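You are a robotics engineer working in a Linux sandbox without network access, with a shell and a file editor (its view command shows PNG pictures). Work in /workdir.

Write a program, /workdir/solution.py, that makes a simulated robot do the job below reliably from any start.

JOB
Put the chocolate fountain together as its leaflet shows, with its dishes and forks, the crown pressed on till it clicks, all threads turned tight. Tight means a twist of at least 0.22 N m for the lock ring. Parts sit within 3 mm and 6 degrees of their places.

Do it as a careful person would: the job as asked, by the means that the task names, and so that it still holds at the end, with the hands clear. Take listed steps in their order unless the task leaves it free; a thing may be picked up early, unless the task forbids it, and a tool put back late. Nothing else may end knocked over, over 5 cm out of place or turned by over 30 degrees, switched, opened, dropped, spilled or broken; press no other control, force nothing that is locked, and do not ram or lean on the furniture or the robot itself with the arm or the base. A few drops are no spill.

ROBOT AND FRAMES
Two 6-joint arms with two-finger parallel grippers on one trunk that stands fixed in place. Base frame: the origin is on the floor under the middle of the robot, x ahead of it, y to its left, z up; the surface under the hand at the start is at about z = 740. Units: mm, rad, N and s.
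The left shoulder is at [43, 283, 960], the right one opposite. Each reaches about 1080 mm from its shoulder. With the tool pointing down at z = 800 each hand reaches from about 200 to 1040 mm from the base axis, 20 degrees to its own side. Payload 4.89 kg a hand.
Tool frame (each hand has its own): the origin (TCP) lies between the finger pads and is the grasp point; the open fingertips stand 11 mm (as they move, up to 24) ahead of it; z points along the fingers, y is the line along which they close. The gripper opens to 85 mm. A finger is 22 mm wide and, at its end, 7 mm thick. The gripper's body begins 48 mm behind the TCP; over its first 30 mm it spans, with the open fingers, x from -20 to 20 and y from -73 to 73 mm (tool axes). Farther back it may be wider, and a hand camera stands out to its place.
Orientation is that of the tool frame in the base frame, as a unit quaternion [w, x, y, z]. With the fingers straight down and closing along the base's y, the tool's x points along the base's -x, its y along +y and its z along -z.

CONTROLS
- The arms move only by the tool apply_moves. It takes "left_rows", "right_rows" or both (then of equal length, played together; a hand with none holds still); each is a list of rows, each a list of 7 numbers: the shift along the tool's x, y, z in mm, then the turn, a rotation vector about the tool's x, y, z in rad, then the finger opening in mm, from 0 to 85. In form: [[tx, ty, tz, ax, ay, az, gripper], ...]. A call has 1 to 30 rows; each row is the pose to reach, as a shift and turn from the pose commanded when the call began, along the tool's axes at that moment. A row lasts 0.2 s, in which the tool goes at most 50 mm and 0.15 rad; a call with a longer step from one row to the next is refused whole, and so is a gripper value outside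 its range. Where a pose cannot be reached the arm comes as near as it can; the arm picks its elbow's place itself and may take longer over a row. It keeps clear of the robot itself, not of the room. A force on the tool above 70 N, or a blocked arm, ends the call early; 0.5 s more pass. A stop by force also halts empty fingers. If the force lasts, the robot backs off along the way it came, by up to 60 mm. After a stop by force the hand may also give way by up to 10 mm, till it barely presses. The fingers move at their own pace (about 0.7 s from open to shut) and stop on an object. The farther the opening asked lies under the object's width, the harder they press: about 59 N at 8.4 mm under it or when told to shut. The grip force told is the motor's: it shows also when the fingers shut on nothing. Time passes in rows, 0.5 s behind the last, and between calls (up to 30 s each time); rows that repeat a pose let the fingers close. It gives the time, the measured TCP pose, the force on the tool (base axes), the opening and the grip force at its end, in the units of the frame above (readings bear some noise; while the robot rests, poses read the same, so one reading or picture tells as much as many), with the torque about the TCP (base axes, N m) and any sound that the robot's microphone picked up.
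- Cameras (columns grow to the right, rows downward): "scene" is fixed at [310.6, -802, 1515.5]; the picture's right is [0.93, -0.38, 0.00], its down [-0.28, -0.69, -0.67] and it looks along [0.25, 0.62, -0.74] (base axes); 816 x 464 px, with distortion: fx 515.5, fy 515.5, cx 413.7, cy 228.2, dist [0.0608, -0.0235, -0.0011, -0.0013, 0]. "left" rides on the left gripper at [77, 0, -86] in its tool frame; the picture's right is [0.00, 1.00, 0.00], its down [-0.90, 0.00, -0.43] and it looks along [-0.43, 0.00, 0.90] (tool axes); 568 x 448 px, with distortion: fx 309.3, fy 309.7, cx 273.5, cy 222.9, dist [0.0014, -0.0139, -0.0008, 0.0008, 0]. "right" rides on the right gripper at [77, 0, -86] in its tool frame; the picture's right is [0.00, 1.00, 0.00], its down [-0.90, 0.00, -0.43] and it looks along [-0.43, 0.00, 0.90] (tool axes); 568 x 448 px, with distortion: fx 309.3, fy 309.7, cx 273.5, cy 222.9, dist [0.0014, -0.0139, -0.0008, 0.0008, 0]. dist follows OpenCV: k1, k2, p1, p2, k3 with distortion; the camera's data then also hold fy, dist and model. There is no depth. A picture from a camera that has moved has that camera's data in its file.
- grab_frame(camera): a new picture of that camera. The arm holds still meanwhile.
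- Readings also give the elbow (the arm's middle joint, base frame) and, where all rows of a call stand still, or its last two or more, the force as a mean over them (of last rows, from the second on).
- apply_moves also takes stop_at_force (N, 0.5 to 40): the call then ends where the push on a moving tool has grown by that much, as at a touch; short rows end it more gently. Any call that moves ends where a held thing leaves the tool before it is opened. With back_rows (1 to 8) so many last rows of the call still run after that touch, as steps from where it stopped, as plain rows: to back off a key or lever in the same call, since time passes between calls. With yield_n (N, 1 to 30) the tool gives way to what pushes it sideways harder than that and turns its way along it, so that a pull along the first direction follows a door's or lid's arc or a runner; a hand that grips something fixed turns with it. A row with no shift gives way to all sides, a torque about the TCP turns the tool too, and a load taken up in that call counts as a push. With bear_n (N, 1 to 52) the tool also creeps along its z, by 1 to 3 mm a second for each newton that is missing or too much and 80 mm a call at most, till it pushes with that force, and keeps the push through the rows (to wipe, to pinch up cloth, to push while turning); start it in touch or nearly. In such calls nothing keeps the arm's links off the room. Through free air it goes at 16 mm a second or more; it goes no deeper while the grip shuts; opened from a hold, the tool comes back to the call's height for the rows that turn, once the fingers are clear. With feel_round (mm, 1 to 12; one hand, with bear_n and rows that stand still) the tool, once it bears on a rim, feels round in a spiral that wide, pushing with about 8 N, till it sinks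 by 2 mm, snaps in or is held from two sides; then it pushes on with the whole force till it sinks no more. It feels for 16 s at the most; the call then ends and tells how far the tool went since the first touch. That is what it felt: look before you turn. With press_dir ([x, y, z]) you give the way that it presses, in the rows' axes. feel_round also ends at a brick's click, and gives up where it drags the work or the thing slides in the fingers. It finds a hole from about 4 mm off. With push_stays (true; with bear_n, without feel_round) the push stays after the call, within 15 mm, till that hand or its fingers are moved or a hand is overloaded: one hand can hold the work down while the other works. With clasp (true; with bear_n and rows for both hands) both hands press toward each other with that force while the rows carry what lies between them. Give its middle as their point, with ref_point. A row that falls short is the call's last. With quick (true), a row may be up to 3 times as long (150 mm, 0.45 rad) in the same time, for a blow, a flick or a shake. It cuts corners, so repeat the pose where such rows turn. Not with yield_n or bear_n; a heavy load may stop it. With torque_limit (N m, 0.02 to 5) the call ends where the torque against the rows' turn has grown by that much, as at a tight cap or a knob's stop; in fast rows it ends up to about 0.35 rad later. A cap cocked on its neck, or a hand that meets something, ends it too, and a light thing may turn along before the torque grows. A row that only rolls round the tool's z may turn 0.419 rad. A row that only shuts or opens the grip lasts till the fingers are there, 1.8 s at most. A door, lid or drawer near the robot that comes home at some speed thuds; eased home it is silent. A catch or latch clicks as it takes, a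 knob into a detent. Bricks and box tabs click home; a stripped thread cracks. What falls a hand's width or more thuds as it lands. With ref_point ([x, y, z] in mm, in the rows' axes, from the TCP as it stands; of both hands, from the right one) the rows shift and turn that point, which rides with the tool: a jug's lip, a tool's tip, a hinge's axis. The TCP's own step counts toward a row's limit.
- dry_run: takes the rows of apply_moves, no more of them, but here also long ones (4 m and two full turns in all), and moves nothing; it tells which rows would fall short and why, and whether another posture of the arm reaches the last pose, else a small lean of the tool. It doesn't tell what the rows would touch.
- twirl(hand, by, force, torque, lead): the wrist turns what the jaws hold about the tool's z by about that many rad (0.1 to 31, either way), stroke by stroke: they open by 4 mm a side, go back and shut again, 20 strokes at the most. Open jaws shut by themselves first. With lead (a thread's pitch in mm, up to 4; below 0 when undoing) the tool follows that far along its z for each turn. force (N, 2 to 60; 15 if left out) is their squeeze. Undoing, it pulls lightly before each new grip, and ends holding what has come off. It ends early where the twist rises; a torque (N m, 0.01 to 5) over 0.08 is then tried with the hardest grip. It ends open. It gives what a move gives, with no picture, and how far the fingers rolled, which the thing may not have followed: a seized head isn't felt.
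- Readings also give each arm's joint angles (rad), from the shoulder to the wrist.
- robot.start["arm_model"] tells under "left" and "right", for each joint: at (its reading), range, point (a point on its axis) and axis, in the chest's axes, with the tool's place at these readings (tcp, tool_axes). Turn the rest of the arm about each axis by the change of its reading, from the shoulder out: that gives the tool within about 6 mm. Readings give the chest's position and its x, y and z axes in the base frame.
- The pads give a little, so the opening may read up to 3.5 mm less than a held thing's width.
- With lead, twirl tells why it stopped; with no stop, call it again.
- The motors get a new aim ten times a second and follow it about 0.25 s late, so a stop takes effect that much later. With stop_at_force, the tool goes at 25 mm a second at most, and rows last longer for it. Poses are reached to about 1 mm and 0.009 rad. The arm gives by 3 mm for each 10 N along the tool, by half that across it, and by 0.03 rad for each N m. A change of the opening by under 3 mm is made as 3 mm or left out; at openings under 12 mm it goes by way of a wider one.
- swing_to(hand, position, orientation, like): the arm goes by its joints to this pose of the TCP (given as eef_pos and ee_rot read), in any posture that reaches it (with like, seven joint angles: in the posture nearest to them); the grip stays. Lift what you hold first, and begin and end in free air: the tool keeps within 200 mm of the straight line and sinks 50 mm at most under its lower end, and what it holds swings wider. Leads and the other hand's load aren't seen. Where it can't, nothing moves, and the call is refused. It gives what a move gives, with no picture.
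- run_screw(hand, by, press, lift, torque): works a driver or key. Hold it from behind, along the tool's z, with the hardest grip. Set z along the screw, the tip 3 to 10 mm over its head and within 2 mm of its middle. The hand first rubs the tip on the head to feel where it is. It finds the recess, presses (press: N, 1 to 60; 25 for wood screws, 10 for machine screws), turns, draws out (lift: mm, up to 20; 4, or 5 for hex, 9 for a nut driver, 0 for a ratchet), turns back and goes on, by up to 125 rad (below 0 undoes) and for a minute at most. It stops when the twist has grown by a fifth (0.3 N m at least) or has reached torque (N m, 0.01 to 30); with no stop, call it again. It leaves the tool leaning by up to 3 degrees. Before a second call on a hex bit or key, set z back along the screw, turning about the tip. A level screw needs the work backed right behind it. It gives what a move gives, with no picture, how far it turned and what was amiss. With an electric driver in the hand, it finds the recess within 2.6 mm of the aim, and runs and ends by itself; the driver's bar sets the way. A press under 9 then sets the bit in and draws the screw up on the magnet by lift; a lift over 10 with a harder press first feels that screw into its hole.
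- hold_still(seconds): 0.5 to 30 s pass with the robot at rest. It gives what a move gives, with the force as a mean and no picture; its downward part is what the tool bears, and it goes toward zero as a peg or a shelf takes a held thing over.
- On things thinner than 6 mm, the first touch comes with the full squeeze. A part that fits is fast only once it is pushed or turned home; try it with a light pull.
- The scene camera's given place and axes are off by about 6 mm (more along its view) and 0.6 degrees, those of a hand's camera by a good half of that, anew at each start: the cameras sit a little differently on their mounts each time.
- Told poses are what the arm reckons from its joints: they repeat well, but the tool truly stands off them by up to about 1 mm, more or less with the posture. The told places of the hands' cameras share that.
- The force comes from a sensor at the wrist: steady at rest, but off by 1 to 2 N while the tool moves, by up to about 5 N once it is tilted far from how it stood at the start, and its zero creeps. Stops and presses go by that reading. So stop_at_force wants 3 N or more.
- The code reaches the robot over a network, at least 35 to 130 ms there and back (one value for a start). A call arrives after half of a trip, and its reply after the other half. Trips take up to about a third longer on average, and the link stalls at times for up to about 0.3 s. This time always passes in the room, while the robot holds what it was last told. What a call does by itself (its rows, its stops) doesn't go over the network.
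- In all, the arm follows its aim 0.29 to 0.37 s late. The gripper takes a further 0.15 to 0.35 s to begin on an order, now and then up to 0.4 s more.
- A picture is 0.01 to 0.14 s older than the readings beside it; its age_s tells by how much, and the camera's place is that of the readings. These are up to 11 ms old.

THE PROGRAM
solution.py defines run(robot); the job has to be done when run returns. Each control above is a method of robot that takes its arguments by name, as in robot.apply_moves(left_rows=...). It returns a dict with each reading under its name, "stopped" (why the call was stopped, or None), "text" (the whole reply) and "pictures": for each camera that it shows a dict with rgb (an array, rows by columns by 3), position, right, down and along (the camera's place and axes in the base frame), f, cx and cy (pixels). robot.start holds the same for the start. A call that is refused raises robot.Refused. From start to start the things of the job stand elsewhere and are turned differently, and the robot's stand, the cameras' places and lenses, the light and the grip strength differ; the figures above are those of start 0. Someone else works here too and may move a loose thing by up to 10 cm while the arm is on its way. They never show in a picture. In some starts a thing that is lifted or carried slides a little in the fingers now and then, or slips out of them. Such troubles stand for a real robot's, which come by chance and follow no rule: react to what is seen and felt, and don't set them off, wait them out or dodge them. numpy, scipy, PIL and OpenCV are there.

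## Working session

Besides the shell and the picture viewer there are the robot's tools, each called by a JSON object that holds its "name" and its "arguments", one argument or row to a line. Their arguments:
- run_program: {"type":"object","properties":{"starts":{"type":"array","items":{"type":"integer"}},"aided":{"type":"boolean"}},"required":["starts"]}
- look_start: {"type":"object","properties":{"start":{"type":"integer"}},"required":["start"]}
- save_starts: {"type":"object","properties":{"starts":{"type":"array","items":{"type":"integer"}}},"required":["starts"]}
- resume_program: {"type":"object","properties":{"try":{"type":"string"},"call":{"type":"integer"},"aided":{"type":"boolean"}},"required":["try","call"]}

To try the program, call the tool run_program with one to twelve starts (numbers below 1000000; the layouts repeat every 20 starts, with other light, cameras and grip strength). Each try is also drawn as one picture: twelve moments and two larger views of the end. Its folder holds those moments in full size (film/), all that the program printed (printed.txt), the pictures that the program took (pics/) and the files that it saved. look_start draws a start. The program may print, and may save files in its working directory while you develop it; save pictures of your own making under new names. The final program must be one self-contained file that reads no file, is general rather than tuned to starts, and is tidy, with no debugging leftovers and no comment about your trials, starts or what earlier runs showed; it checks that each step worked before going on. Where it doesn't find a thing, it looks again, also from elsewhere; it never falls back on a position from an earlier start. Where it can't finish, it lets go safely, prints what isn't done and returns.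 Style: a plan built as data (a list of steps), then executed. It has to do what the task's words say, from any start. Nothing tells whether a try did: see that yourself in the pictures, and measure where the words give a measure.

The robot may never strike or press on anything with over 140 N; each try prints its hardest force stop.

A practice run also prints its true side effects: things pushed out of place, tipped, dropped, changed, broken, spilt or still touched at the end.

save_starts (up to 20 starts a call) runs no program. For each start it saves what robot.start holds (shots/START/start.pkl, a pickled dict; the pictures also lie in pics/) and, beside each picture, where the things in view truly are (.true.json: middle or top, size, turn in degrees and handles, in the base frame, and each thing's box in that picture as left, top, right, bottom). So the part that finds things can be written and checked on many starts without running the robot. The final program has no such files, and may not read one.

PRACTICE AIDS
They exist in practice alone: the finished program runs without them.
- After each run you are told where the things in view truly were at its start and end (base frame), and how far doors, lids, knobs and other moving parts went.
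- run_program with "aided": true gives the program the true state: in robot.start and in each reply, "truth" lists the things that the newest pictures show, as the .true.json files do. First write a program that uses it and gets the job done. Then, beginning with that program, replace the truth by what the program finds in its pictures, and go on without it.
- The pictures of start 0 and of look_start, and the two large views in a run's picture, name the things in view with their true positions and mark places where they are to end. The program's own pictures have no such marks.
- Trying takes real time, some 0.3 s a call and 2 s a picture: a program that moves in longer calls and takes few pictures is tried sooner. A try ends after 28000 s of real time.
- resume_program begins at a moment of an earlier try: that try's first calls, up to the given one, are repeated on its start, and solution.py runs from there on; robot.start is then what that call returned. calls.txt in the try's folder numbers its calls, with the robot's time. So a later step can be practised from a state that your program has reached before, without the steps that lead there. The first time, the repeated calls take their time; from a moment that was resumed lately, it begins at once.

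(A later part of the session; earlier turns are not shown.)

{"name": "run_program", "arguments": {
  "starts": [213,214,215,216,217,219,227,221,222,223],
  "aided": true
}}

```text
start 213: the program ran to its end; ended at 643 s after 257 calls; force stops 0; side effects: none; picture: runs/017_start213/film.png
truly, at the start (base frame, mm): fountain base middle [484.0, 77.0, 794.0], turned -16.0 degrees; dip dish middle [740.0, 13.0, 757.0], turned -174.0 degrees; dip dish middle [482.0, -369.0, 757.0], turned -72.0 degrees; steel basin middle [547.0, 313.0, 756.0], turned -89.0 degrees; plastic auger middle [678.0, 272.0, 797.0], turned -66.0 degrees; steel tower middle [671.0, 337.0, 806.0], turned -17.0 degrees; large tier middle [884.0, 292.0, 757.0], turned -7.0 degrees; medium tier middle [718.0, -179.0, 756.0], turned -177.0 degrees; small tier middle [719.0, -424.0, 755.0], turned -100.0 degrees; dipping fork middle [415.0, -153.0, 746.0], turned -173.0 degrees; dipping fork middle [539.0, -197.0, 746.0], turned -180.0 degrees; dipping fork middle [576.0, -161.0, 746.0], turned -173.0 degrees; dipping fork middle [620.0, -169.0, 746.0], turned -174.0 degrees; lock ring middle [616.0, -285.0, 747.0], turned -155.0 degrees; fountain crown middle [767.0, -319.0, 752.0], turned -26.0 degrees; short red candle middle [546.0, 466.0, 771.0], turned -90.0 degrees
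truly, at the end (base frame, mm): fountain base middle [483.0, 77.0, 794.0], turned -16.0 degrees; dip dish middle [544.0, -12.0, 773.0], turned -99.0 degrees; steel basin middle [483.0, 77.0, 818.0], turned -89.0 degrees; plastic auger middle [483.0, 77.0, 891.0], turned -66.0 degrees; steel tower middle [483.0, 77.0, 885.0], turned -16.0 degrees; large tier middle [482.0, 77.0, 858.0], turned -8.0 degrees; medium tier middle [483.0, 77.0, 889.0], turned -177.0 degrees; dipping fork middle [403.0, 139.0, 834.0], turned 44.0 degrees; dipping fork middle [584.0, 87.0, 834.0], turned 126.0 degrees; dipping fork middle [595.0, 128.0, 834.0], turned -55.0 degrees; fountain crown middle [483.0, 77.0, 953.0], turned -26.0 degrees; wooden fan middle [683.0, 545.0, 753.0], turned -80.0 degrees

start 214: the program ran to its end; ended at 615 s after 255 calls; force stops 0; side effects: none; picture: runs/017_start214/film.png
truly, at the start (base frame, mm): fountain base middle [651.0, 13.0, 794.0], turned -98.0 degrees; dip dish middle [804.0, -302.0, 757.0], turned -73.0 degrees; dip dish middle [586.0, -454.0, 757.0], turned -30.0 degrees; steel basin middle [601.0, 248.0, 756.0], turned -89.0 degrees; plastic auger middle [758.0, 231.0, 797.0], turned -52.0 degrees; steel tower middle [839.0, 211.0, 806.0], turned 39.0 degrees; large tier middle [866.0, 318.0, 757.0], turned -90.0 degrees; medium tier middle [402.0, -171.0, 756.0], turned 22.0 degrees; small tier middle [810.0, -186.0, 755.0], turned -16.0 degrees; dipping fork middle [524.0, -207.0, 746.0], turned 154.0 degrees; dipping fork middle [621.0, -215.0, 746.0], turned 167.0 degrees; dipping fork middle [679.0, -221.0, 746.0], turned 178.0 degrees; dipping fork middle [728.0, -217.0, 746.0], turned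 169.0 degrees; lock ring middle [773.0, -410.0, 747.0], turned -80.0 degrees; fountain crown middle [908.0, -380.0, 752.0], turned -16.0 degrees; short red candle middle [646.0, 416.0, 771.0], turned -90.0 degrees
truly, at the end (base frame, mm): fountain base middle [651.0, 13.0, 794.0], turned -98.0 degrees; dip dish middle [571.0, -59.0, 773.0], turned -43.0 degrees; dip dish middle [595.0, 105.0, 773.0], turned -60.0 degrees; steel basin middle [650.0, 12.0, 818.0], turned -90.0 degrees; plastic auger middle [650.0, 13.0, 891.0], turned -52.0 degrees; steel tower middle [651.0, 13.0, 885.0], turned 39.0 degrees; large tier middle [650.0, 12.0, 858.0], turned -135.0 degrees; medium tier middle [650.0, 13.0, 889.0], turned 36.0 degrees; small tier middle [650.0, 13.0, 918.0], turned -16.0 degrees; dipping fork middle [675.0, -86.0, 834.0], turned 27.0 degrees; dipping fork middle [716.0, -92.0, 834.0], turned 18.0 degrees; lock ring middle [651.0, 13.0, 812.0], turned -84.0 degrees; fountain crown middle [651.0, 13.0, 953.0], turned -15.0 degrees

start 215: the program ran to its end; ended at 647 s after 262 calls; force stops 0; side effects: none; picture: runs/017_start215/film.png
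truly, at the start (base frame, mm): fountain base middle [455.0, 20.0, 794.0], turned 5.0 degrees; dip dish middle [458.0, -427.0, 757.0], turned -178.0 degrees; dip dish middle [629.0, -365.0, 757.0], turned 89.0 degrees; steel basin middle [528.0, 256.0, 756.0], turned -15.0 degrees; plastic auger middle [732.0, 190.0, 797.0], turned -61.0 degrees; steel tower middle [716.0, -7.0, 806.0], turned -44.0 degrees; large tier middle [840.0, 289.0, 757.0], turned 68.0 degrees; medium tier middle [710.0, -177.0, 756.0], turned -102.0 degrees; small tier middle [717.0, -294.0, 755.0], turned -89.0 degrees; dipping fork middle [466.0, -232.0, 746.0], turned -177.0 degrees; dipping fork middle [521.0, -242.0, 746.0], turned 179.0 degrees; dipping fork middle [576.0, -189.0, 746.0], turned -178.0 degrees; dipping fork middle [616.0, -197.0, 746.0], turned -172.0 degrees; lock ring middle [557.0, -455.0, 747.0], turned -135.0 degrees; fountain crown middle [907.0, -325.0, 752.0], turned -89.0 degrees; short red candle middle [546.0, 416.0, 771.0], turned -90.0 degrees
truly, at the end (base frame, mm): fountain base middle [455.0, 20.0, 794.0], turned 4.0 degrees; dip dish middle [543.0, -42.0, 773.0], turned 150.0 degrees; dip dish middle [377.0, -55.0, 773.0], turned 150.0 degrees; steel basin middle [454.0, 19.0, 818.0], turned -15.0 degrees; plastic auger middle [455.0, 20.0, 891.0], turned -61.0 degrees; steel tower middle [455.0, 20.0, 885.0], turned -44.0 degrees; large tier middle [455.0, 19.0, 858.0], turned 53.0 degrees; medium tier middle [455.0, 20.0, 889.0], turned -56.0 degrees; small tier middle [455.0, 20.0, 918.0], turned -59.0 degrees; dipping fork middle [358.0, 50.0, 834.0], turned 62.0 degrees; dipping fork middle [355.0, 92.0, 834.0], turned 57.0 degrees;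 dipping fork middle [546.0, 65.0, 834.0], turned 120.0 degrees; dipping fork middle [542.0, 107.0, 834.0], turned -53.0 degrees; lock ring middle [455.0, 20.0, 812.0], turned -141.0 degrees; fountain crown middle [455.0, 20.0, 953.0], turned -89.0 degrees; short red candle middle [546.0, 508.0, 771.0], turned -90.0 degrees

start 216: the program ran to its end; ended at 629 s after 266 calls; force stops 0; side effects: none; picture: runs/017_start216/film.png
truly, at the start (base frame, mm): fountain base middle [541.0, -75.0, 794.0], turned -92.0 degrees; dip dish middle [448.0, -425.0, 757.0], turned 79.0 degrees; dip dish middle [341.0, -173.0, 757.0], turned 143.0 degrees; steel basin middle [617.0, 175.0, 756.0], turned -96.0 degrees; plastic auger middle [735.0, 42.0, 797.0], turned -69.0 degrees; steel tower middle [740.0, -54.0, 806.0], turned 39.0 degrees; large tier middle [846.0, 188.0, 757.0], turned -88.0 degrees; medium tier middle [719.0, -307.0, 756.0], turned -86.0 degrees; small tier middle [656.0, -568.0, 755.0], turned 57.0 degrees; dipping fork middle [429.0, -309.0, 746.0], turned -162.0 degrees; dipping fork middle [496.0, -304.0, 746.0], turned 164.0 degrees; dipping fork middle [577.0, -285.0, 746.0], turned -172.0 degrees; dipping fork middle [631.0, -321.0, 746.0], turned 170.0 degrees; lock ring middle [616.0, -460.0, 747.0], turned 54.0 degrees; fountain crown middle [715.0, -430.0, 752.0], turned 119.0 degrees; short red candle middle [546.0, 316.0, 771.0], turned -90.0 degrees
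truly, at the end (base frame, mm): fountain base middle [541.0, -75.0, 794.0], turned -92.0 degrees; dip dish middle [475.0, 9.0, 773.0], turned 76.0 degrees; dip dish middle [471.0, -156.0, 773.0], turned 158.0 degrees; steel basin middle [541.0, -75.0, 818.0], turned -90.0 degrees; plastic auger middle [541.0, -75.0, 891.0], turned -69.0 degrees; steel tower middle [541.0, -75.0, 885.0], turned 53.0 degrees; large tier middle [540.0, -75.0, 858.0], turned -133.0 degrees; medium tier middle [541.0, -75.0, 889.0], turned -34.0 degrees; small tier middle [541.0, -75.0, 918.0], turned 117.0 degrees; dipping fork middle [618.0, -172.0, 834.0], turned 32.0 degrees; dipping fork middle [624.0, 16.0, 834.0], turned -68.0 degrees; dipping fork middle [576.0, -171.0, 834.0], turned -98.0 degrees; lock ring middle [541.0, -75.0, 812.0], turned 65.0 degrees; fountain crown middle [541.0, -75.0, 953.0], turned 119.0 degrees; candle cup middle [478.0, 475.0, 753.0], turned 0.0 degrees; short red candle middle [546.0, 454.0, 771.0], turned -90.0 degrees
  the fork slipped out of the fingers

start 217: the program ran to its end; ended at 648 s after 255 calls; force stops 0; side effects: none; picture: runs/017_start217/film.png
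truly, at the start (base frame, mm): fountain base middle [457.0, 12.0, 794.0], turned -96.0 degrees; dip dish middle [610.0, -479.0, 757.0], turned 155.0 degrees; dip dish middle [435.0, -376.0, 757.0], turned -105.0 degrees; steel basin middle [603.0, 278.0, 756.0], turned -101.0 degrees; plastic auger middle [655.0, 86.0, 797.0], turned -70.0 degrees; steel tower middle [716.0, -51.0, 806.0], turned 177.0 degrees; large tier middle [848.0, 262.0, 757.0], turned -17.0 degrees; medium tier middle [738.0, -182.0, 756.0], turned -91.0 degrees; small tier middle [690.0, -293.0, 755.0], turned -98.0 degrees; dipping fork middle [391.0, -209.0, 746.0], turned 160.0 degrees; dipping fork middle [462.0, -221.0, 746.0], turned 178.0 degrees; dipping fork middle [498.0, -222.0, 746.0], turned -179.0 degrees; dipping fork middle [577.0, -254.0, 746.0], turned 168.0 degrees; lock ring middle [823.0, -377.0, 747.0], turned 42.0 degrees; fountain crown middle [766.0, -463.0, 752.0], turned -102.0 degrees; short red candle middle [546.0, 416.0, 771.0], turned -90.0 degrees
truly, at the end (base frame, mm): fountain base middle [457.0, 12.0, 794.0], turned -96.0 degrees; dip dish middle [380.0, -64.0, 773.0], turned -60.0 degrees; steel basin middle [456.0, 12.0, 818.0], turned -98.0 degrees; steel tower middle [457.0, 11.0, 885.0], turned 177.0 degrees; large tier middle [457.0, 11.0, 858.0], turned -46.0 degrees; medium tier middle [456.0, 11.0, 889.0], turned -91.0 degrees; small tier middle [457.0, 11.0, 918.0], turned -99.0 degrees; dipping fork middle [484.0, -86.0, 834.0], turned 24.0 degrees; dipping fork middle [526.0, -90.0, 834.0], turned 15.0 degrees; lock ring middle [457.0, 12.0, 812.0], turned 35.0 degrees; fountain crown middle [457.0, 11.0, 953.0], turned -100.0 degrees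; short red candle middle [546.0, 508.0, 771.0], turned -90.0 degrees; short red candle middle [546.0, 554.0, 771.0], turned -90.0 degrees; short red candle middle [546.0, 416.0, 771.0], turned -90.0 degrees; candle block middle [546.0, 485.0, 748.0], turned -90.0 degrees; carousel base middle [583.0, 720.0, 756.0], turned -90.0 degrees

start 219: the program ran to its end; ended at 612 s after 256 calls; force stops 0; side effects: none; picture: runs/017_start219/film.png
truly, at the start (base frame, mm): fountain base middle [650.0, 30.0, 794.0], turned -89.0 degrees; dip dish middle [452.0, -112.0, 757.0], turned -6.0 degrees; dip dish middle [504.0, -441.0, 757.0], turned -130.0 degrees; steel basin middle [671.0, 250.0, 756.0], turned -84.0 degrees; plastic auger middle [855.0, 105.0, 797.0], turned -128.0 degrees; steel tower middle [814.0, -11.0, 806.0], turned -132.0 degrees; large tier middle [923.0, 250.0, 757.0], turned 100.0 degrees; medium tier middle [811.0, -154.0, 756.0], turned -90.0 degrees; small tier middle [937.0, -462.0, 755.0], turned -129.0 degrees; dipping fork middle [542.0, -218.0, 746.0], turned -154.0 degrees; dipping fork middle [618.0, -176.0, 746.0], turned 167.0 degrees; dipping fork middle [677.0, -174.0, 746.0], turned 173.0 degrees; dipping fork middle [728.0, -206.0, 746.0], turned -172.0 degrees; lock ring middle [669.0, -502.0, 747.0], turned 118.0 degrees; fountain crown middle [793.0, -273.0, 752.0], turned -44.0 degrees; candle cup middle [578.0, 383.0, 753.0], turned 0.0 degrees
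truly, at the end (base frame, mm): fountain base middle [650.0, 30.0, 794.0], turned -89.0 degrees; dip dish middle [583.0, -55.0, 773.0], turned -6.0 degrees; steel basin middle [650.0, 30.0, 818.0], turned -79.0 degrees; plastic auger middle [650.0, 30.0, 891.0], turned -128.0 degrees; steel tower middle [650.0, 30.0, 885.0], turned -133.0 degrees; large tier middle [649.0, 30.0, 858.0], turned 104.0 degrees; medium tier middle [650.0, 29.0, 889.0], turned -90.0 degrees; small tier middle [650.0, 29.0, 918.0], turned -129.0 degrees; dipping fork middle [728.0, 125.0, 834.0], turned -20.0 degrees; dipping fork middle [689.0, -64.0, 834.0], turned 30.0 degrees; dipping fork middle [731.0, -64.0, 834.0], turned 22.0 degrees; dipping fork middle [686.0, 124.0, 834.0], turned -24.0 degrees; lock ring middle [650.0, 30.0, 812.0], turned 156.0 degrees; fountain crown middle [650.0, 30.0, 953.0], turned -44.0 degrees; candle cup middle [578.0, 511.0, 753.0], turned 0.0 degrees; candle cup middle [578.0, 575.0, 753.0], turned 0.0 degrees

start 227: the program ran to its end; ended at 717 s after 297 calls; force stops 0; side effects: none; picture: runs/017_start227/film.png
truly, at the start (base frame, mm): fountain base middle [723.0, -35.0, 794.0], turned -93.0 degrees; dip dish middle [692.0, -452.0, 757.0], turned -11.0 degrees; dip dish middle [543.0, -184.0, 757.0], turned 56.0 degrees; steel basin middle [638.0, 198.0, 756.0], turned 14.0 degrees; plastic auger middle [897.0, 105.0, 797.0], turned -64.0 degrees; steel tower middle [1078.0, 97.0, 806.0], turned -23.0 degrees; large tier middle [841.0, 217.0, 757.0], turned -71.0 degrees; medium tier middle [910.0, -456.0, 756.0], turned -69.0 degrees; small tier middle [874.0, -327.0, 755.0], turned -166.0 degrees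; dipping fork middle [628.0, -255.0, 746.0], turned 180.0 degrees; dipping fork middle [673.0, -292.0, 746.0], turned -173.0 degrees; dipping fork middle [735.0, -281.0, 746.0], turned -176.0 degrees; dipping fork middle [791.0, -249.0, 746.0], turned 179.0 degrees; lock ring middle [795.0, -515.0, 747.0], turned 103.0 degrees; fountain crown middle [565.0, -439.0, 752.0], turned -58.0 degrees; candle cup middle [628.0, 333.0, 753.0], turned 0.0 degrees
truly, at the end (base frame, mm): fountain base middle [723.0, -35.0, 794.0], turned -93.0 degrees; dip dish middle [651.0, -115.0, 773.0], turned 73.0 degrees; steel basin middle [724.0, -35.0, 818.0], turned 0.0 degrees; plastic auger middle [723.0, -35.0, 891.0], turned -64.0 degrees; steel tower middle [723.0, -35.0, 885.0], turned -23.0 degrees; large tier middle [723.0, -35.0, 858.0], turned -72.0 degrees; medium tier middle [723.0, -35.0, 889.0], turned -69.0 degrees; small tier middle [723.0, -35.0, 918.0], turned -167.0 degrees; dipping fork middle [766.0, 57.0, 834.0], turned -28.0 degrees; dipping fork middle [756.0, -131.0, 834.0], turned 28.0 degrees; lock ring middle [723.0, -35.0, 812.0], turned 100.0 degrees; fountain crown middle [723.0, -35.0, 953.0], turned -60.0 degrees
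  the fork does not go onto its seat

start 221: the program ran to its end; ended at 627 s after 264 calls; force stops 0; side effects: none; picture: runs/017_start221/film.png
truly, at the start (base frame, mm): fountain base middle [614.0, -16.0, 794.0], turned 170.0 degrees; dip dish middle [525.0, -447.0, 757.0], turned 37.0 degrees; dip dish middle [707.0, -503.0, 757.0], turned -37.0 degrees; steel basin middle [734.0, 208.0, 756.0], turned -84.0 degrees; plastic auger middle [902.0, 19.0, 797.0], turned -97.0 degrees; steel tower middle [809.0, -2.0, 806.0], turned 76.0 degrees; large tier middle [929.0, 214.0, 757.0], turned 120.0 degrees; medium tier middle [850.0, -212.0, 756.0], turned -99.0 degrees; small tier middle [1007.0, -446.0, 755.0], turned -85.0 degrees; dipping fork middle [588.0, -242.0, 746.0], turned 151.0 degrees; dipping fork middle [687.0, -262.0, 746.0], turned -174.0 degrees; dipping fork middle [725.0, -234.0, 746.0], turned -174.0 degrees; dipping fork middle [764.0, -259.0, 746.0], turned -173.0 degrees; lock ring middle [798.0, -469.0, 747.0], turned -113.0 degrees; fountain crown middle [683.0, -379.0, 752.0], turned 76.0 degrees; short red candle middle [696.0, 366.0, 771.0], turned -90.0 degrees
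truly, at the end (base frame, mm): fountain base middle [614.0, -16.0, 794.0], turned 170.0 degrees; dip dish middle [543.0, 65.0, 773.0], turned 7.0 degrees; dip dish middle [707.0, 38.0, 773.0], turned -7.0 degrees; steel basin middle [614.0, -15.0, 818.0], turned -76.0 degrees; plastic auger middle [614.0, -16.0, 891.0], turned -97.0 degrees; steel tower middle [613.0, -16.0, 885.0], turned 76.0 degrees; large tier middle [613.0, -15.0, 858.0], turned 120.0 degrees; medium tier middle [613.0, -16.0, 889.0], turned -83.0 degrees; small tier middle [613.0, -16.0, 918.0], turned -84.0 degrees; dipping fork middle [692.0, -111.0, 834.0], turned 30.0 degrees; dipping fork middle [507.0, -78.0, 834.0], turned -10.0 degrees; dipping fork middle [514.0, -37.0, 834.0], turned -56.0 degrees; dipping fork middle [699.0, -69.0, 834.0], turned -114.0 degrees; lock ring middle [614.0, -16.0, 812.0], turned -120.0 degrees; fountain crown middle [613.0, -16.0, 953.0], turned 76.0 degrees; short red candle middle [696.0, 504.0, 771.0], turned -90.0 degrees

start 222: the program ran to its end; ended at 608 s after 253 calls; force stops 0; side effects: none; picture: runs/017_start222/film.png
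truly, at the start (base frame, mm): fountain base middle [662.0, -92.0, 794.0], turned -179.0 degrees; dip dish middle [418.0, -312.0, 757.0], turned 161.0 degrees; dip dish middle [617.0, -576.0, 757.0], turned 40.0 degrees; steel basin middle [654.0, 155.0, 756.0], turned -81.0 degrees; plastic auger middle [809.0, 143.0, 797.0], turned -118.0 degrees; steel tower middle [784.0, 64.0, 806.0], turned -78.0 degrees; large tier middle [954.0, 102.0, 757.0], turned -87.0 degrees; medium tier middle [802.0, -291.0, 756.0], turned -78.0 degrees; small tier middle [886.0, -513.0, 755.0], turned 174.0 degrees; dipping fork middle [494.0, -280.0, 746.0], turned 170.0 degrees; dipping fork middle [571.0, -343.0, 746.0], turned -178.0 degrees; dipping fork middle [629.0, -284.0, 746.0], turned -171.0 degrees; dipping fork middle [683.0, -306.0, 746.0], turned 179.0 degrees; lock ring middle [710.0, -444.0, 747.0], turned 117.0 degrees; fountain crown middle [736.0, -570.0, 752.0], turned 22.0 degrees; short red candle middle [646.0, 316.0, 771.0], turned -90.0 degrees
truly, at the end (base frame, mm): fountain base middle [662.0, -92.0, 794.0], turned -179.0 degrees; dip dish middle [744.0, -22.0, 773.0], turned -168.0 degrees; dip dish middle [577.0, -25.0, 773.0], turned 40.0 degrees; steel basin middle [662.0, -91.0, 818.0], turned -55.0 degrees; plastic auger middle [662.0, -91.0, 891.0], turned -118.0 degrees; steel tower middle [662.0, -91.0, 885.0], turned -78.0 degrees; large tier middle [662.0, -92.0, 858.0], turned -73.0 degrees; medium tier middle [661.0, -92.0, 889.0], turned -108.0 degrees; small tier middle [662.0, -91.0, 918.0], turned -169.0 degrees; dipping fork middle [757.0, -129.0, 834.0], turned -101.0 degrees; dipping fork middle [757.0, -171.0, 834.0],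 turned 31.0 degrees; dipping fork middle [568.0, -131.0, 834.0], turned -22.0 degrees; dipping fork middle [569.0, -173.0, 834.0], turned -17.0 degrees; lock ring middle [662.0, -92.0, 812.0], turned 107.0 degrees; candle cup middle [578.0, 475.0, 753.0], turned 0.0 degrees; candle cup middle [578.0, 411.0, 753.0], turned 0.0 degrees

start 223: the program ran to its end; ended at 620 s after 254 calls; force stops 0; side effects: none; picture: runs/017_start223/film.png
truly, at the start (base frame, mm): fountain base middle [662.0, -27.0, 794.0], turned 2.0 degrees; dip dish middle [583.0, -481.0, 757.0], turned 47.0 degrees; dip dish middle [758.0, -403.0, 757.0], turned -176.0 degrees; steel basin middle [586.0, 196.0, 756.0], turned -66.0 degrees; plastic auger middle [891.0, 101.0, 797.0], turned -85.0 degrees; steel tower middle [857.0, -36.0, 806.0], turned -149.0 degrees; large tier middle [884.0, 229.0, 757.0], turned 171.0 degrees; medium tier middle [869.0, -181.0, 756.0], turned -90.0 degrees; small tier middle [855.0, -342.0, 755.0], turned -173.0 degrees; dipping fork middle [619.0, -285.0, 746.0], turned -180.0 degrees; dipping fork middle [684.0, -278.0, 746.0], turned -173.0 degrees; dipping fork middle [728.0, -252.0, 746.0], turned -178.0 degrees; dipping fork middle [777.0, -251.0, 746.0], turned 173.0 degrees; lock ring middle [501.0, -232.0, 747.0], turned 170.0 degrees; fountain crown middle [896.0, -452.0, 752.0], turned -154.0 degrees; candle cup middle [628.0, 333.0, 753.0], turned 0.0 degrees
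truly, at the end (base frame, mm): fountain base middle [662.0, -27.0, 794.0], turned 2.0 degrees; dip dish middle [746.0, -92.0, 773.0], turned 2.0 degrees; dip dish middle [581.0, -98.0, 773.0], turned -135.0 degrees; steel basin middle [662.0, -26.0, 818.0], turned -60.0 degrees; plastic auger middle [662.0, -26.0, 891.0], turned -85.0 degrees; steel tower middle [662.0, -26.0, 885.0], turned -149.0 degrees; large tier middle [661.0, -26.0, 858.0], turned 140.0 degrees; medium tier middle [661.0, -27.0, 889.0], turned -90.0 degrees; small tier middle [662.0, -26.0, 918.0], turned -172.0 degrees; dipping fork middle [565.0, 51.0, 834.0], turned -1.0 degrees; dipping fork middle [566.0, 8.0, 834.0], turned 36.0 degrees; dipping fork middle [755.0, 14.0, 834.0], turned 120.0 degrees; dipping fork middle [753.0, 57.0, 834.0], turned -54.0 degrees; lock ring middle [662.0, -27.0, 812.0], turned 161.0 degrees; fountain crown middle [662.0, -26.0, 953.0], turned -153.0 degrees
```

```bash
cd /workdir; ls; wc -l src/*.py; ls runs | tail -30; grep -n -E "^  [a-z]|review|TRUTH|left the tool|inspect|way " runs/017*/notes.txt | head -150
```

```text
build.py
dev.py
devtail.py
dimfit.py
dims.py
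ed.py
geo.py
lib0.py
lib1.py
mont.py
pics
py
rep.py
runs
shots
solution.py
src
start0
tmp
  293 src/a_geometry.py
  103 src/b_shapes.py
  363 src/c_vision.py
  316 src/d_arm.py
  549 src/e_job.py
 1624 total
015_start205
015_start206
015_start207
015_start208
015_start209
015_start210
015_start211
015_start212
016_start213
016_start214
016_start215
016_start216
016_start217
016_start218
016_start219
016_start221
016_start222
016_start223
016_start224
016_start227
017_start213
017_start214
017_start215
017_start216
017_start217
017_start219
017_start221
017_start222
017_start223
017_start227
runs/017_start213/notes.txt:64:    review auger 0.22 0.78 [-0.3 -0.  -0. ]
runs/017_start213/notes.txt:171:    said t=505 [ 483.2   76.  1007.8] w 35.2 F [-0.3, -0.9, -0.1] ['stopped in row 4 (right hand): the held thing left the tool; the commanded pose is now the measured one']
runs/017_start214/notes.txt:163:    said t=485 [ 649.2   14.5 1008. ] w 34.4 F [-0.2, 0.8, -0.4] ['stopped in row 4 (right hand): the held thing left the tool; the commanded pose is now the measured one']
runs/017_start215/notes.txt:36:    inspect auger [731.2 189.7 797. ]
runs/017_start216/notes.txt:169:    said t=498 [696.1 -97.5 961.7] w 2.4 F [-0.4, -0.1, 0.2] ['heard: thud', 'stopped in row 15 (right hand): the held thing left the tool; the commanded pose is now the measured one']
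runs/017_start216/notes.txt:170:  the fork slipped out of the fingers
runs/017_start221/notes.txt:37:    inspect auger [902.  19. 797.]
runs/017_start221/notes.txt:164:    said t=498 [ 612.1  -16.5 1004.9] w 34.4 F [-0.7, 0.0, 0.2] ['stopped in row 4 (right hand): the held thing left the tool; the commanded pose is now the measured one']
runs/017_start227/notes.txt:36:    inspect tower [1075.9   97.3  805.9]
runs/017_start227/notes.txt:38:    inspect auger [895.4 105.4 797. ]
runs/017_start227/notes.txt:105:    review tower 0.25 0.64 [ 0.2 -0.2 -0. ]
runs/017_start227/notes.txt:220:  the fork does not go onto its seat
```

```bash
cd /workdir; cat src/e_job.py
```

```text
# ---------------------------------------------------------------- the job

SEEN = 0.2  # the merit from which a thing counts as seen
FLAT = [8, 8, 0, 0, 0, 0.06]  # how a thing that stands on the table may be off


@dataclass(frozen=True)
class Seat:
    """Where a part belongs."""
    part: Part
    foot: tuple  # in the frame of the fountain's base
    entry: float  # from how far above that it has to come straight down
    proud: float = 0.0  # how much higher it may stay till it is turned or pressed home


class Job:
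    """The robot, what it knows of the table, and what it can do there."""

    def __init__(self, robot):
        self.robot = robot
        self.arms = [Arm(robot, 'left'), Arm(robot, 'right')]
        self.base, self.leaflets, self.clutter = None, [], Cloud(np.zeros((0, 3)), 0)
        self.loose, self.fitted = [], {}
        self.corners = np.array([[250.0, -700], [1200, 600]])  # of the part of the table that is searched
        self.surveyed = False

    # ------------------------------------------------------------ getting about

    @property
    def floor(self):
        """The hands stay high till it is known what stands on the table."""
        return Plane(UP, TABLE if self.surveyed else TABLE + 170)

    @property
    def fountain(self):
        return [self.base, *self.fitted.values()] if self.base else []

    @property
    def things(self):
        return self.fountain + self.leaflets + self.loose

    @property
    def clicked(self):
        return any(arm.clicked for arm in self.arms)

    def obstacles(self, arm):
        other = self.arms[arm is self.arms[0]]
        parked = Cloud(other.balls([other.home], 85)[0][0], 50)
        return [self.floor, Plane([-1, 0, 0], -self.corners[1, 0]), self.clutter, parked, *self.things]

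    def place_of(self, seat):
        return self.base.pose.outer(seat.foot)

    def travel(self, arm, goal):
        for other in self.arms:
            if other is not arm:
                self.park(other)
        for _ in range(3):
            arm.play(find_way(arm, goal, self.obstacles(arm)))
            if length(arm.tool.p - goal.p) < 3:
                return
        raise Setback('the arm fell short of its goal')

    def park(self, arm):
        if length(arm.aim.p - arm.home.p) > 10:
            arm.opening = 85.0
            arm.play(find_way(arm, arm.home, [self.floor, self.clutter, *self.things]))

    def look_at(self, point, distance, earlier=()):
        """A picture of a point from a free side, well apart from the earlier views."""
        choices = []
        for arm in self.arms:
            tools, costs = [], []
            for yaw, pitch in itertools.product(circle(12), (-0.2, 0.1, 0.4)):
                sight = attitude(yaw, pitch) @ [-0.43, 0, 0.9]
                eye = point - sight * distance
                if unhidden(point[None] - sight * 30, eye, lambda p: distance_to(self.things, p))[0]:
                    tools.append(Pose(eye - attitude(yaw, pitch) @ [77, 0, -86], attitude(yaw, pitch)))
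                    costs.append(length(tools[-1].p - arm.aim.p) / 600
                                 + sum(4 * np.exp(-length(eye - view.camera.p) / 120) for view in earlier))
            if tools:
                costs = costs + strain(arm, tools, 0, 85, [Plane(UP, TABLE + 150), *self.obstacles(arm)])
                choices.append((costs.min(), arm, tools[costs.argmin()]))
        cost, arm, tool = min(choices, key=lambda choice: choice[0], default=(np.inf, None, None))
        if not np.isfinite(cost):
            raise Setback('there is no free place to look from')
        arm.opening = 85.0
        self.travel(arm, tool)
        return arm.look()

    def look_round(self, point, distance, earlier=(), count=2):
        views = []
        for _ in range(count):
            views.append(self.look_at(point, distance, [*earlier, *views]))
        return views

    # ------------------------------------------------------------ finding things

    def sweep(self, arm, again=0):
        """Pictures of the arm's half of the table from high above; from other places each time again."""
        outer, inner = (290, 20) if arm.side == 'left' else (-430, -130)
        views = []
        for x, y, pitch in ((450, outer, 0), (700, outer, 0.15), (700, inner, 0.15), (450, inner, 0)):
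            yaw = (0, -0.6, 0.6)[again % 3]
            arm.opening = 85.0
            self.travel(arm, Pose([x - 30 * again, y + 130 * yaw, 1080], attitude(yaw, pitch + 0.05 * again)))
            views.append(arm.look())
        return views

    def find_base(self, views):
        rests = [Pose(R=turn(UP * yaw)) for yaw in circle(90)]
        found = search(BASE, rests, views, (330, -420), (980, 420), step=6, count=4)
        note('base', [round(f[0], 2) for f in found])  #dev
        return found[0][1] if found and found[0][0] > SEEN else None

    def find_leaflets(self, views):
        rests = [Pose(R=turn(UP * yaw)) for yaw in np.arange(-0.35, 0.36, 0.035)]
        self.leaflets = []
        for score, thing in search(LEAFLET, rests, views, (600, -600), (1200, 1000), step=8):
            if score > SEEN and all(length(thing.pose.p - other.pose.p) > 380 for other in self.leaflets):
                self.leaflets.append(thing)
            note('leaflet', round(score, 2), thing.pose.p, thing in self.leaflets)  #dev

    def missing(self, part):
        return part.count - sum(thing.shape is part for thing in self.things)

    @property
    def lacking(self):
        return [part for part in PARTS if self.missing(part)]

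    def find_parts(self, parts, views, corners, any_way=False):
        """Adds the missing parts that the pictures show to the loose things; gives doubtful ones."""
        found = []
        for part in filter(self.missing, parts):
            rests = list(part.rests(part.tilts if any_way else part.tilts[:1]))
            found += search(part, rests, views, *np.clip(corners, *self.corners), self.things,
                            count=4 + 3 * self.missing(part))
        found.sort(key=lambda entry: -entry[0])

        def wanted(thing):
            return self.missing(thing.shape) and not any(overlap(thing, other) for other in self.loose)

        for score, thing in found:
            if score > SEEN and wanted(thing):
                self.loose.append(thing)
                note('found', thing.shape.name, round(score, 2), thing.middle, round(thing.pose.lean, 2), check=thing)  #dev
        return [thing for score, thing in found if score > SEEN / 3 and wanted(thing)]

    def inspect(self, doubtful):
        """Looks closely at things that may be missing parts."""
        for thing in doubtful[:5]:
            if self.missing(thing.shape):
                note('inspect', thing.shape.name, thing.middle)  #dev
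                views = self.look_round(thing.middle, 260)
                self.find_parts([thing.shape], views, thing.middle[:2] + [[-60], [60]], any_way=True)

    def calibrate(self, arm, views):
        """Fits the arm's camera mount, and the base with it, to pictures of the base from all round."""
        for back, yaw, pitch in ((150, 0, 0.5), (0, 0, 0), (0, 1.9, 0), (0, -1.9, 0)):
            self.travel(arm, Pose(self.base.pose.p + [-back, 0, 210], attitude(yaw, pitch)))
            views.append(arm.look())
        fit([self.base], views, FLAT, reaches=(10, 8, 6, 4, 3, 2, 1.5, 1.5), calibrate=True)
        note('calibrated', match(self.base, views), self.base.pose.p, arm.mount.pose.p)  #dev
        if match(self.base, views[-4:])[0] < 0.4:
            self.base, arm.mount.pose = None, Pose()
            raise Setback('the base is not where it was seen')

    def survey(self, attempt):
        """Finds the base, calibrates both cameras on it, and finds everything else."""
        views = []
        for arm in self.arms:
            own = self.sweep(arm, attempt)
            self.base = self.base or self.find_base(own)
            if not self.base:
                raise Setback('the base is not in sight')
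            self.find_leaflets(views + own)
            self.calibrate(arm, own)
            views += own
        self.find_leaflets(views)
        self.corners[:, 0] = find_front(views), min((t.pose.p[0] for t in self.leaflets), default=970) + 230
        doubtful = self.find_parts(PARTS, views, self.corners)
        self.clutter = find_clutter(views, self.things, *self.corners)
        self.inspect(doubtful)
        self.hunt()
        self.surveyed = True

    def review(self, views, place, reach):
        """Strikes from the map the loose things round a place that the pictures show to be gone."""
        for thing in [thing for thing in self.loose if length((thing.middle - place)[:2]) < reach]:
            covers, probe = [other for other in self.things if other is not thing], Thing(thing.shape, thing.pose)
            fit([probe], views, [2, 2, 0, 0, 0, 0.03], covers=covers)
            quality, coverage = match(probe, views, covers)
            note('review', thing.shape.name, round(quality, 2), round(coverage, 2), probe.middle - thing.middle) if quality < 0.3 and coverage > 0.5 else None  #dev
            if coverage > 0.5 and quality < SEEN:
                self.loose.remove(thing)

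    def hunt(self, place=None):
        """Brings the map up to date round a place, and seeks missing parts there, then all over the table."""
        views = []
        for again in range(2 if place is not None else 0):
            if not again or self.lacking:
                views += self.look_round(np.r_[place[:2], TABLE + 20], 380, views)
                self.review(views, place, 220)
                self.inspect(self.find_parts(PARTS, views, place[:2] + [[-220], [220]], any_way=True))
        for again in (1, 2):
            if self.lacking:
                views = views[-8:] + [view for arm in self.arms for view in self.sweep(arm, again)]
                self.inspect(self.find_parts(PARTS, views, self.corners, any_way=True))
        if self.lacking:
            raise Impasse(f'the {self.lacking[0].name} is nowhere to be seen')

    def sight(self, thing, view):
        """Fits a loose thing to a close picture, and makes sure that it is still where it was."""
        self.loose.remove(thing)
        part, mark = thing.shape, thing.pose.outer(thing.shape.mark[1])
        guesses = [Thing(part, thing.pose @ Pose(R=turn(UP * spin))) for spin in circle(1 if part.round else 8)]
        for guess in guesses:
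            settle(guess, [view], self.things, (5, 4, 3, 2, 1.5, 1.5))
        score, best = max(((merit(guess, [view], self.things), guess) for guess in guesses), key=lambda e: e[0])
        rests = part.rests([min(part.tilts, key=lambda tilt: abs(tilt - thing.pose.lean))])
        rivals = search(part, list(rests), [view], mark[:2] - 30, mark[:2] + 30.1, self.things, step=2, count=3)
        note('sight', part.name, round(score, 2), best.middle - thing.middle, [(round(s, 2), t.middle - thing.middle) for s, t in rivals[:1]], show=(view, [best]), check=best)  #dev
        if rivals and rivals[0][0] > score + 0.04:
            score, best = rivals[0]
        ends = np.outer([0, part.height], UP)
        if score < 0.6 * SEEN or length(best.pose.outer(ends) - thing.pose.outer(ends)).max() > 7:
            raise Setback(f'the {part.name} is not where it was', mark)
        thing.pose = best.pose
        self.loose.append(thing)

    def shift_fountain(self, motion):
        for thing in self.fountain:
            thing.pose = motion @ thing.pose

    def sight_fountain(self, view, covers=(), swivel=0.0):
        """Fits the fountain, which may have turned by swivel, to a picture. If it is gone, it is sought."""
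        before, covers = self.base.pose, [*covers, *self.fountain]
        turns = [before @ Pose(R=turn(UP * yaw)) @ before.inverse() for yaw in np.arange(-swivel, swivel + 0.001, 0.015)]
        self.shift_fountain(likeliest(turns, self.base, view, covers)[0])
        fit(self.fountain, [view], [2, 2, 0, 0, 0, 0.015], covers=covers)
        quality, coverage = match(self.base, [view], covers)
        note('fountain', round(quality, 2), round(coverage, 2), self.base.pose.p - before.p, round(np.degrees(turn_vector(self.base.pose.R @ before.R.T)[2]), 1))  #dev
        if quality < 0.25 and coverage > 0.1:
            base = self.find_base(self.look_round(before.outer(UP * 230), 260, count=3))
            if not base:
                raise Setback('the base is not in sight')
            self.shift_fountain(base.pose @ self.base.pose.inverse())
            raise Setback('the fountain is not where it was')

    def sight_load(self, arm, view):
        """Fits the held part to a picture, as it may have slid or swung in the fingers.

        A fork is seen edge on, so that its swing doesn't show; one that has moved far is taken anew.
        """
        part, start = arm.held.shape, view.tool @ arm.held.pose
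        pads, doubt = view.tool @ Pose([0, 0, 12]), 0.003
        swings = [0] if part is FORK else np.arange(-0.36, 0.37, 0.03)
        slides = [pads @ Pose([x, 0, z], turn([0, swing, 0])) @ pads.inverse()
                  for x, z, swing in itertools.product(range(-12, 13, 2), range(-8, 17, 2), swings)]
        sway = (0.04, 0.03, 0.04) if part is BASIN else (0.012, 0 if part is FORK else 0.015, 0.012)
        found = []
        for slide in [Pose()] + likeliest(slides, Thing(part, start), view, doubt=doubt)[:4]:
            thing = Thing(part, slide @ start)
            fit([thing], [view], [1.5, 1, 1, *sway], view.tool.R)
            shift = length(thing.pose.outer(part.hull) - start.outer(part.hull)).max()
            found.append((match(thing, [view])[0] - doubt * shift + 0.02 * (not found), shift, thing))
        quality, shift, thing = max(found, key=lambda entry: entry[0])
        note('load', [round(f[0], 2) for f in found], 'moved', (thing.pose.p - start.p) @ view.tool.R, np.degrees(turn_vector(thing.pose.R @ start.R.T) @ view.tool.R), show=(view, [thing, *self.fountain]), check=thing)  #dev
        if quality < SEEN or part is FORK and shift > 7:
            raise Setback(f'the {part.name} has shifted in the fingers')
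        arm.held.pose = view.tool.inverse() @ thing.pose
        return thing

    # ------------------------------------------------------------ handling parts

    @staticmethod
    def gape(part):
        """The opening with which the fingers pass a part."""
        return part.width + (30 if part is BASIN else 14 if part is FORK else 22)

    @staticmethod
    def headroom(thing, tool):
        """How far over a grasp the fingertips are well clear of the thing."""
        top = thing.pose.outer(thing.shape.hull)[:, 2].max()
        return top + 30 - tool.outer([(x, y, 24) for x in (-11, 11) for y in (-20, 20)])[:, 2].min()

    def setting(self, arm, tool, load, seat):
        """The cost and the tool pose of the best way to set a load on its seat."""
        tools = [carrying(tool, load, self.place_of(seat), spin) for spin in circle(24)]
        obstacles = [obstacle for obstacle in self.obstacles(arm) if obstacle is not load.source]
        costs = strain(arm, tools, seat.entry + 25, self.gape(load.shape), obstacles)
        costs += 0.05 * np.abs(wrap(circle(24)))
        return costs.min(), tools[costs.argmin()]

    def choose(self, things, seat, arms):
        """The best of these things to take for a seat, as (arm, thing, index of the way, of the pose)."""
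        best = (np.inf, None)
        for arm, thing in itertools.product(arms, things):
            extra = 0.4 * (length(arm.aim.p - arm.home.p) < 10) + max(0, -arm.sign * thing.middle[1]) / 300
            for way, (cost, tools) in enumerate(grips(thing)):
                if cost + extra >= best[0]:
                    continue
                costs = strain(arm, tools, self.headroom(thing, tools[0]), self.gape(thing.shape),
                               self.obstacles(arm), target=thing)
                tool, cost = tools[costs.argmin()], cost + extra + costs.min()
                if cost < best[0]:
                    load = Thing(thing.shape, tool.inverse() @ thing.pose, thing)
                    cost += self.setting(arm, tool, load, seat)[0]
                    best = min(best, (cost, (arm, thing, way, costs.argmin())), key=lambda entry: entry[0])
        if not best[1]:
            raise Impasse(f'there is no way to take the {seat.part.name}')
        note('choice', round(best[0], 2), best[1][0].side, best[1][1].middle, attitude_angles(list(grips(best[1][1]))[best[1][2]][1][best[1][3]].R))  #dev
        return best[1]

    def take(self, seat):
        """Picks up a part for the seat and gives the arm that holds it."""
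        part = seat.part
        arm, thing, way, index = self.choose([t for t in self.loose if t.shape is part], seat, self.arms)

        def grasp():
            return list(grips(thing))[way][1][index]

        rise = UP * self.headroom(thing, grasp())
        arm.opening = self.gape(part)
        self.travel(arm, grasp() + rise)
        view = arm.look()
        self.sight(thing, view)
        self.review([view], thing.middle, 160)
        if self.lacking:
            raise Setback(f'the {self.lacking[0].name} is not where it was', thing.middle)
        arm.glide(grasp() + rise - UP * 12)
        arm.retreat = grasp() + rise
        if arm.creep(grasp(), 6) and arm.tool.p[2] - grasp().p[2] > 3:
            raise Setback(f'the hand met something on its way down to the {part.name}', thing.middle)
        self.sight(thing, arm.look())
        arm.set_fingers(part.width - 9)
        note('grip', arm.width, arm.tool.p - grasp().p)  #dev
        for each in self.arms:
            each.clicked = False
        if not -min(3.5, part.width / 2) < arm.width - part.width < 4:
            raise Setback(f'the fingers did not get hold of the {part.name}', thing.middle)
        self.loose.remove(thing)
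        arm.held = Thing(part, clamped(part, arm.tool.inverse() @ thing.pose), thing)
        arm.back_out(arm.aim + rise)
        return arm

    def lower(self, arm, seat):
        """Aims the held part at its seat and lets it down; tells whether it got there."""
        def tool(height):
            return carrying(arm.aim, arm.held, self.place_of(seat) + UP * height)

        def seated():
            off = (arm.tool @ arm.held.pose).p - self.place_of(seat)
            note('down', off)  #dev
            return length(off[:2]) < 5 and -3.5 < off[2] < seat.proud + 3

        for _ in range(3):
            view = arm.look()
            self.sight_fountain(view, [self.sight_load(arm, view)])
            goal = tool(seat.entry + 10)
            off = length((goal.p - arm.aim.p)[:2]) + 60 * length(turn_vector(goal.R @ arm.aim.R.T))
            arm.glide(goal if off < 3 else tool(seat.entry + 20), step=10)
            if off < 3:
                break
        arm.retreat = tool(seat.entry + 25)
        if arm.creep(tool(-6)) and not seated() and seat.part is not FORK:
            arm.bear_down(10, feel_round=4)
            arm.creep(arm.aim + UP * (tool(-6).p[2] - arm.aim.p[2]))
        return seated()

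    def let_go(self, arm):
        """Opens the fingers and gives the thing that they held, where it is now."""
        thing, arm.held = Thing(arm.held.shape, arm.tool @ arm.held.pose), None
        arm.set_fingers(self.gape(thing.shape))
        return thing

    def check(self, seat, views, proud=0.0):
        """Whether the pictures show the part on its seat, or no more than proud above it."""
        thing = Thing(seat.part, self.fitted[seat].pose)
        covers = [other for other in self.fountain if other is not self.fitted[seat]]
        fit([thing], views, [1.5, 1.5, 1.5, 0.015, 0.015, 0 if seat.part.round else 0.3], covers=covers)
        quality, coverage = match(thing, views, covers)
        off = thing.pose.p - self.place_of(seat)
        note('check', seat.part.name, round(quality, 2), round(coverage, 2), off, round(np.degrees(thing.pose.lean), 1), show=(views[-1], [thing, *self.fountain]), check=thing)  #dev
        if quality > SEEN:
            self.fitted[seat].pose = thing.pose
        return quality > SEEN and length(off[:2]) < 4 and -4 < off[2] < proud + 3.5 and thing.pose.lean < 0.1

    def confirm(self, seat, views, proud=0.0):
        """Makes sure that a part is on its seat, with further pictures if these leave a doubt."""
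        if not (self.check(seat, views, proud)
                or self.check(seat, self.look_round(self.fitted[seat].middle, 260), proud)):
            del self.fitted[seat]
            raise Setback(f'the {seat.part.name} is not on its seat', self.place_of(seat))

    def assemble(self, attempt, seat):
        """Takes a part from the table and sets it on its seat."""
        if seat in self.fitted:
            return
        arm = self.take(seat)
        cost, tool = self.setting(arm, arm.aim, arm.held, seat)
        self.travel(arm, tool + UP * (seat.entry + 25))
        for _ in range(2):
            if self.lower(arm, seat):
                break
            arm.glide(arm.retreat, step=8)
        else:
            raise Setback(f'the {seat.part.name} does not go onto its seat')
        thing = self.fitted[seat] = self.let_go(arm)
        arm.back_out(arm.aim + UP * max(seat.entry + 25, self.headroom(thing, arm.aim)))
        self.confirm(seat, [arm.look()], seat.proud)

    def over(self, point, opening, rise):
        """Brings an arm, fingers down, to rise over the pose that has its fingertips at the point."""
        tools = [Pose(point + UP * fingertip(opening), attitude(yaw)) for yaw in (-0.6, 0, 0.6)]
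        costs = [strain(arm, [tool + UP * 20 for tool in tools], rise, opening, self.obstacles(arm))
                 + length(arm.aim.p - point) / 500 for arm in self.arms]
        which, index = np.unravel_index(np.argmin(costs), np.shape(costs))
        arm = self.arms[which]
        arm.opening = opening
        self.travel(arm, tools[index] + UP * rise)
        self.sight_fountain(arm.look())
        return arm

    def tighten(self, attempt, seat, torque):
        """Turns the lock ring down its thread till the twist reaches torque."""
        ring = self.fitted[seat]
        height = UP * (ring.pose.p[2] - self.place_of(seat)[2])
        arm = self.over(self.place_of(seat) + height + UP * 5, 66.0, 60)
        goal = Pose(self.place_of(seat) + height + UP * (4 + fingertip(RING.width)), arm.aim.R)
        arm.retreat = goal + UP * 60
        arm.glide(goal + UP * 30)
        arm.creep(goal)
        for _ in range(5):
            reply = self.robot.twirl(hand=arm.side, by=25, force=15, torque=torque, lead=2)
            arm.follow(reply, None)
            said(arm, reply, {'twirl': 1})  #dev
            if 'rose to the torque' in reply['text']:
                break
        tight = 'rose to the torque' in reply['text']
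        ring.pose = Pose(self.place_of(seat))
        arm.back_out(arm.aim + UP * 60)
        view = arm.look()
        self.sight_fountain(view, swivel=0.75)
        if not (tight and self.check(seat, [view])):
            raise Setback('the lock ring is not tight')

    def press(self, attempt, seat):
        """Presses the crown down by its rim till it clicks."""
        arm = self.over(self.place_of(seat) + UP * CROWN.height, 34.0, 40)
        goal = Pose(self.place_of(seat) + UP * (CROWN.height + fingertip(34)), arm.aim.R)
        arm.retreat = goal + UP * 40
        arm.glide(goal + UP * 15)
        arm.creep(goal - UP * 3, 5)
        for force in (25, 40, 52):
            if not self.clicked:
                arm.bear_down(force)
        arm.back_out(arm.retreat)
        if not self.clicked:
            raise Setback('the crown has not clicked')

    def put_back(self, arm):
        """Sets the held part down where it was taken from."""
        source = arm.held.source
        goal = source.pose @ arm.held.pose.inverse()
        arm.retreat, above = None, goal + UP * (self.headroom(source, goal) + 15)
        self.travel(arm, above)
        arm.retreat = above
        arm.creep(goal - UP * 8, 5)
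        self.let_go(arm)
        arm.back_out(above)
        return source.middle

    def free_hands(self):
        """Gets the hands empty and out into the open; gives the place where a part was set down."""
        place = None
        for arm in self.arms:
            if arm.lost_load():
                arm.held = None
            if arm.retreat:
                if not arm.held:
                    arm.set_fingers(max(arm.opening, arm.width + 12))
                arm.back_out(arm.retreat)
            if arm.held:
                place = self.put_back(arm)
        return place

    def recover(self, setback):
        """Frees the hands, and finds out how things stand now."""
        place = self.free_hands()
        if self.surveyed:
            self.hunt(setback.place if place is None else place)

    def withdraw(self, attempt):
        self.free_hands()
        for arm in self.arms:
            self.park(arm)


# ---------------------------------------------------------------- the plan

RING_SEAT = Seat(RING, (0, 0, 65), entry=43, proud=9)
CROWN_SEAT = Seat(CROWN, (0, 0, 200.5), entry=12, proud=2.5)

PLAN = [
    ('find the base and the parts', Job.survey),
    *((f'dish {n} into its well', Job.assemble, Seat(DISH, (*well, 16), entry=12)) for n, well in enumerate(WELLS, 1)),
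    ('basin over the boss', Job.assemble, Seat(BASIN, (0, 0, 62), entry=46)),
    ('lock ring onto the boss', Job.assemble, RING_SEAT),
    ('lock ring turned tight', Job.tighten, RING_SEAT, 0.32),
    ('auger onto the drive pin', Job.assemble, Seat(AUGER, (0, 0, 94), entry=14)),
    ('tower over the auger', Job.assemble, Seat(TOWER, (0, 0, 79), entry=129)),
    ('large tier onto the tower', Job.assemble, Seat(LARGE_TIER, (0, 0, 101), entry=110)),
    ('medium tier onto the tower', Job.assemble, Seat(MEDIUM_TIER, (0, 0, 133), entry=78)),
    ('small tier onto the tower', Job.assemble, Seat(SMALL_TIER, (0, 0, 163), entry=48)),
    ('crown onto the tower', Job.assemble, CROWN_SEAT),
    ('crown pressed till it clicks', Job.press, CROWN_SEAT),
    *((f'fork {n} into its holder', Job.assemble, Seat(FORK, (*hole, 28), entry=56)) for n, hole in enumerate(HOLES, 1)),
    ('hands clear', Job.withdraw),
]


def carry_out(job, action, arguments=(), attempts=8):
    """Does one step, trying again after setbacks; gives the reason if it can't be done."""
    trouble = None
    for attempt in range(attempts):
        try:
            if trouble and action is not Job.withdraw:
                job.recover(trouble)
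            action(job, attempt, *arguments)
            return None
        except Setback as setback:
            print(f'  {setback}')
            trouble = setback
        except (Impasse, job.robot.Refused) as reason:
            return reason
    return trouble


def run(robot):
    job = Job(robot)
    watch(job)  #dev
    for index, (name, action, *arguments) in enumerate(PLAN):
        reason = carry_out(job, action, arguments)
        if reason:
            carry_out(job, Job.withdraw)
            print(f'Stopped: {reason}. Not done: ' + '; '.join(step[0] for step in PLAN[index:-1]))
            return
        print(f'done: {name}')
```

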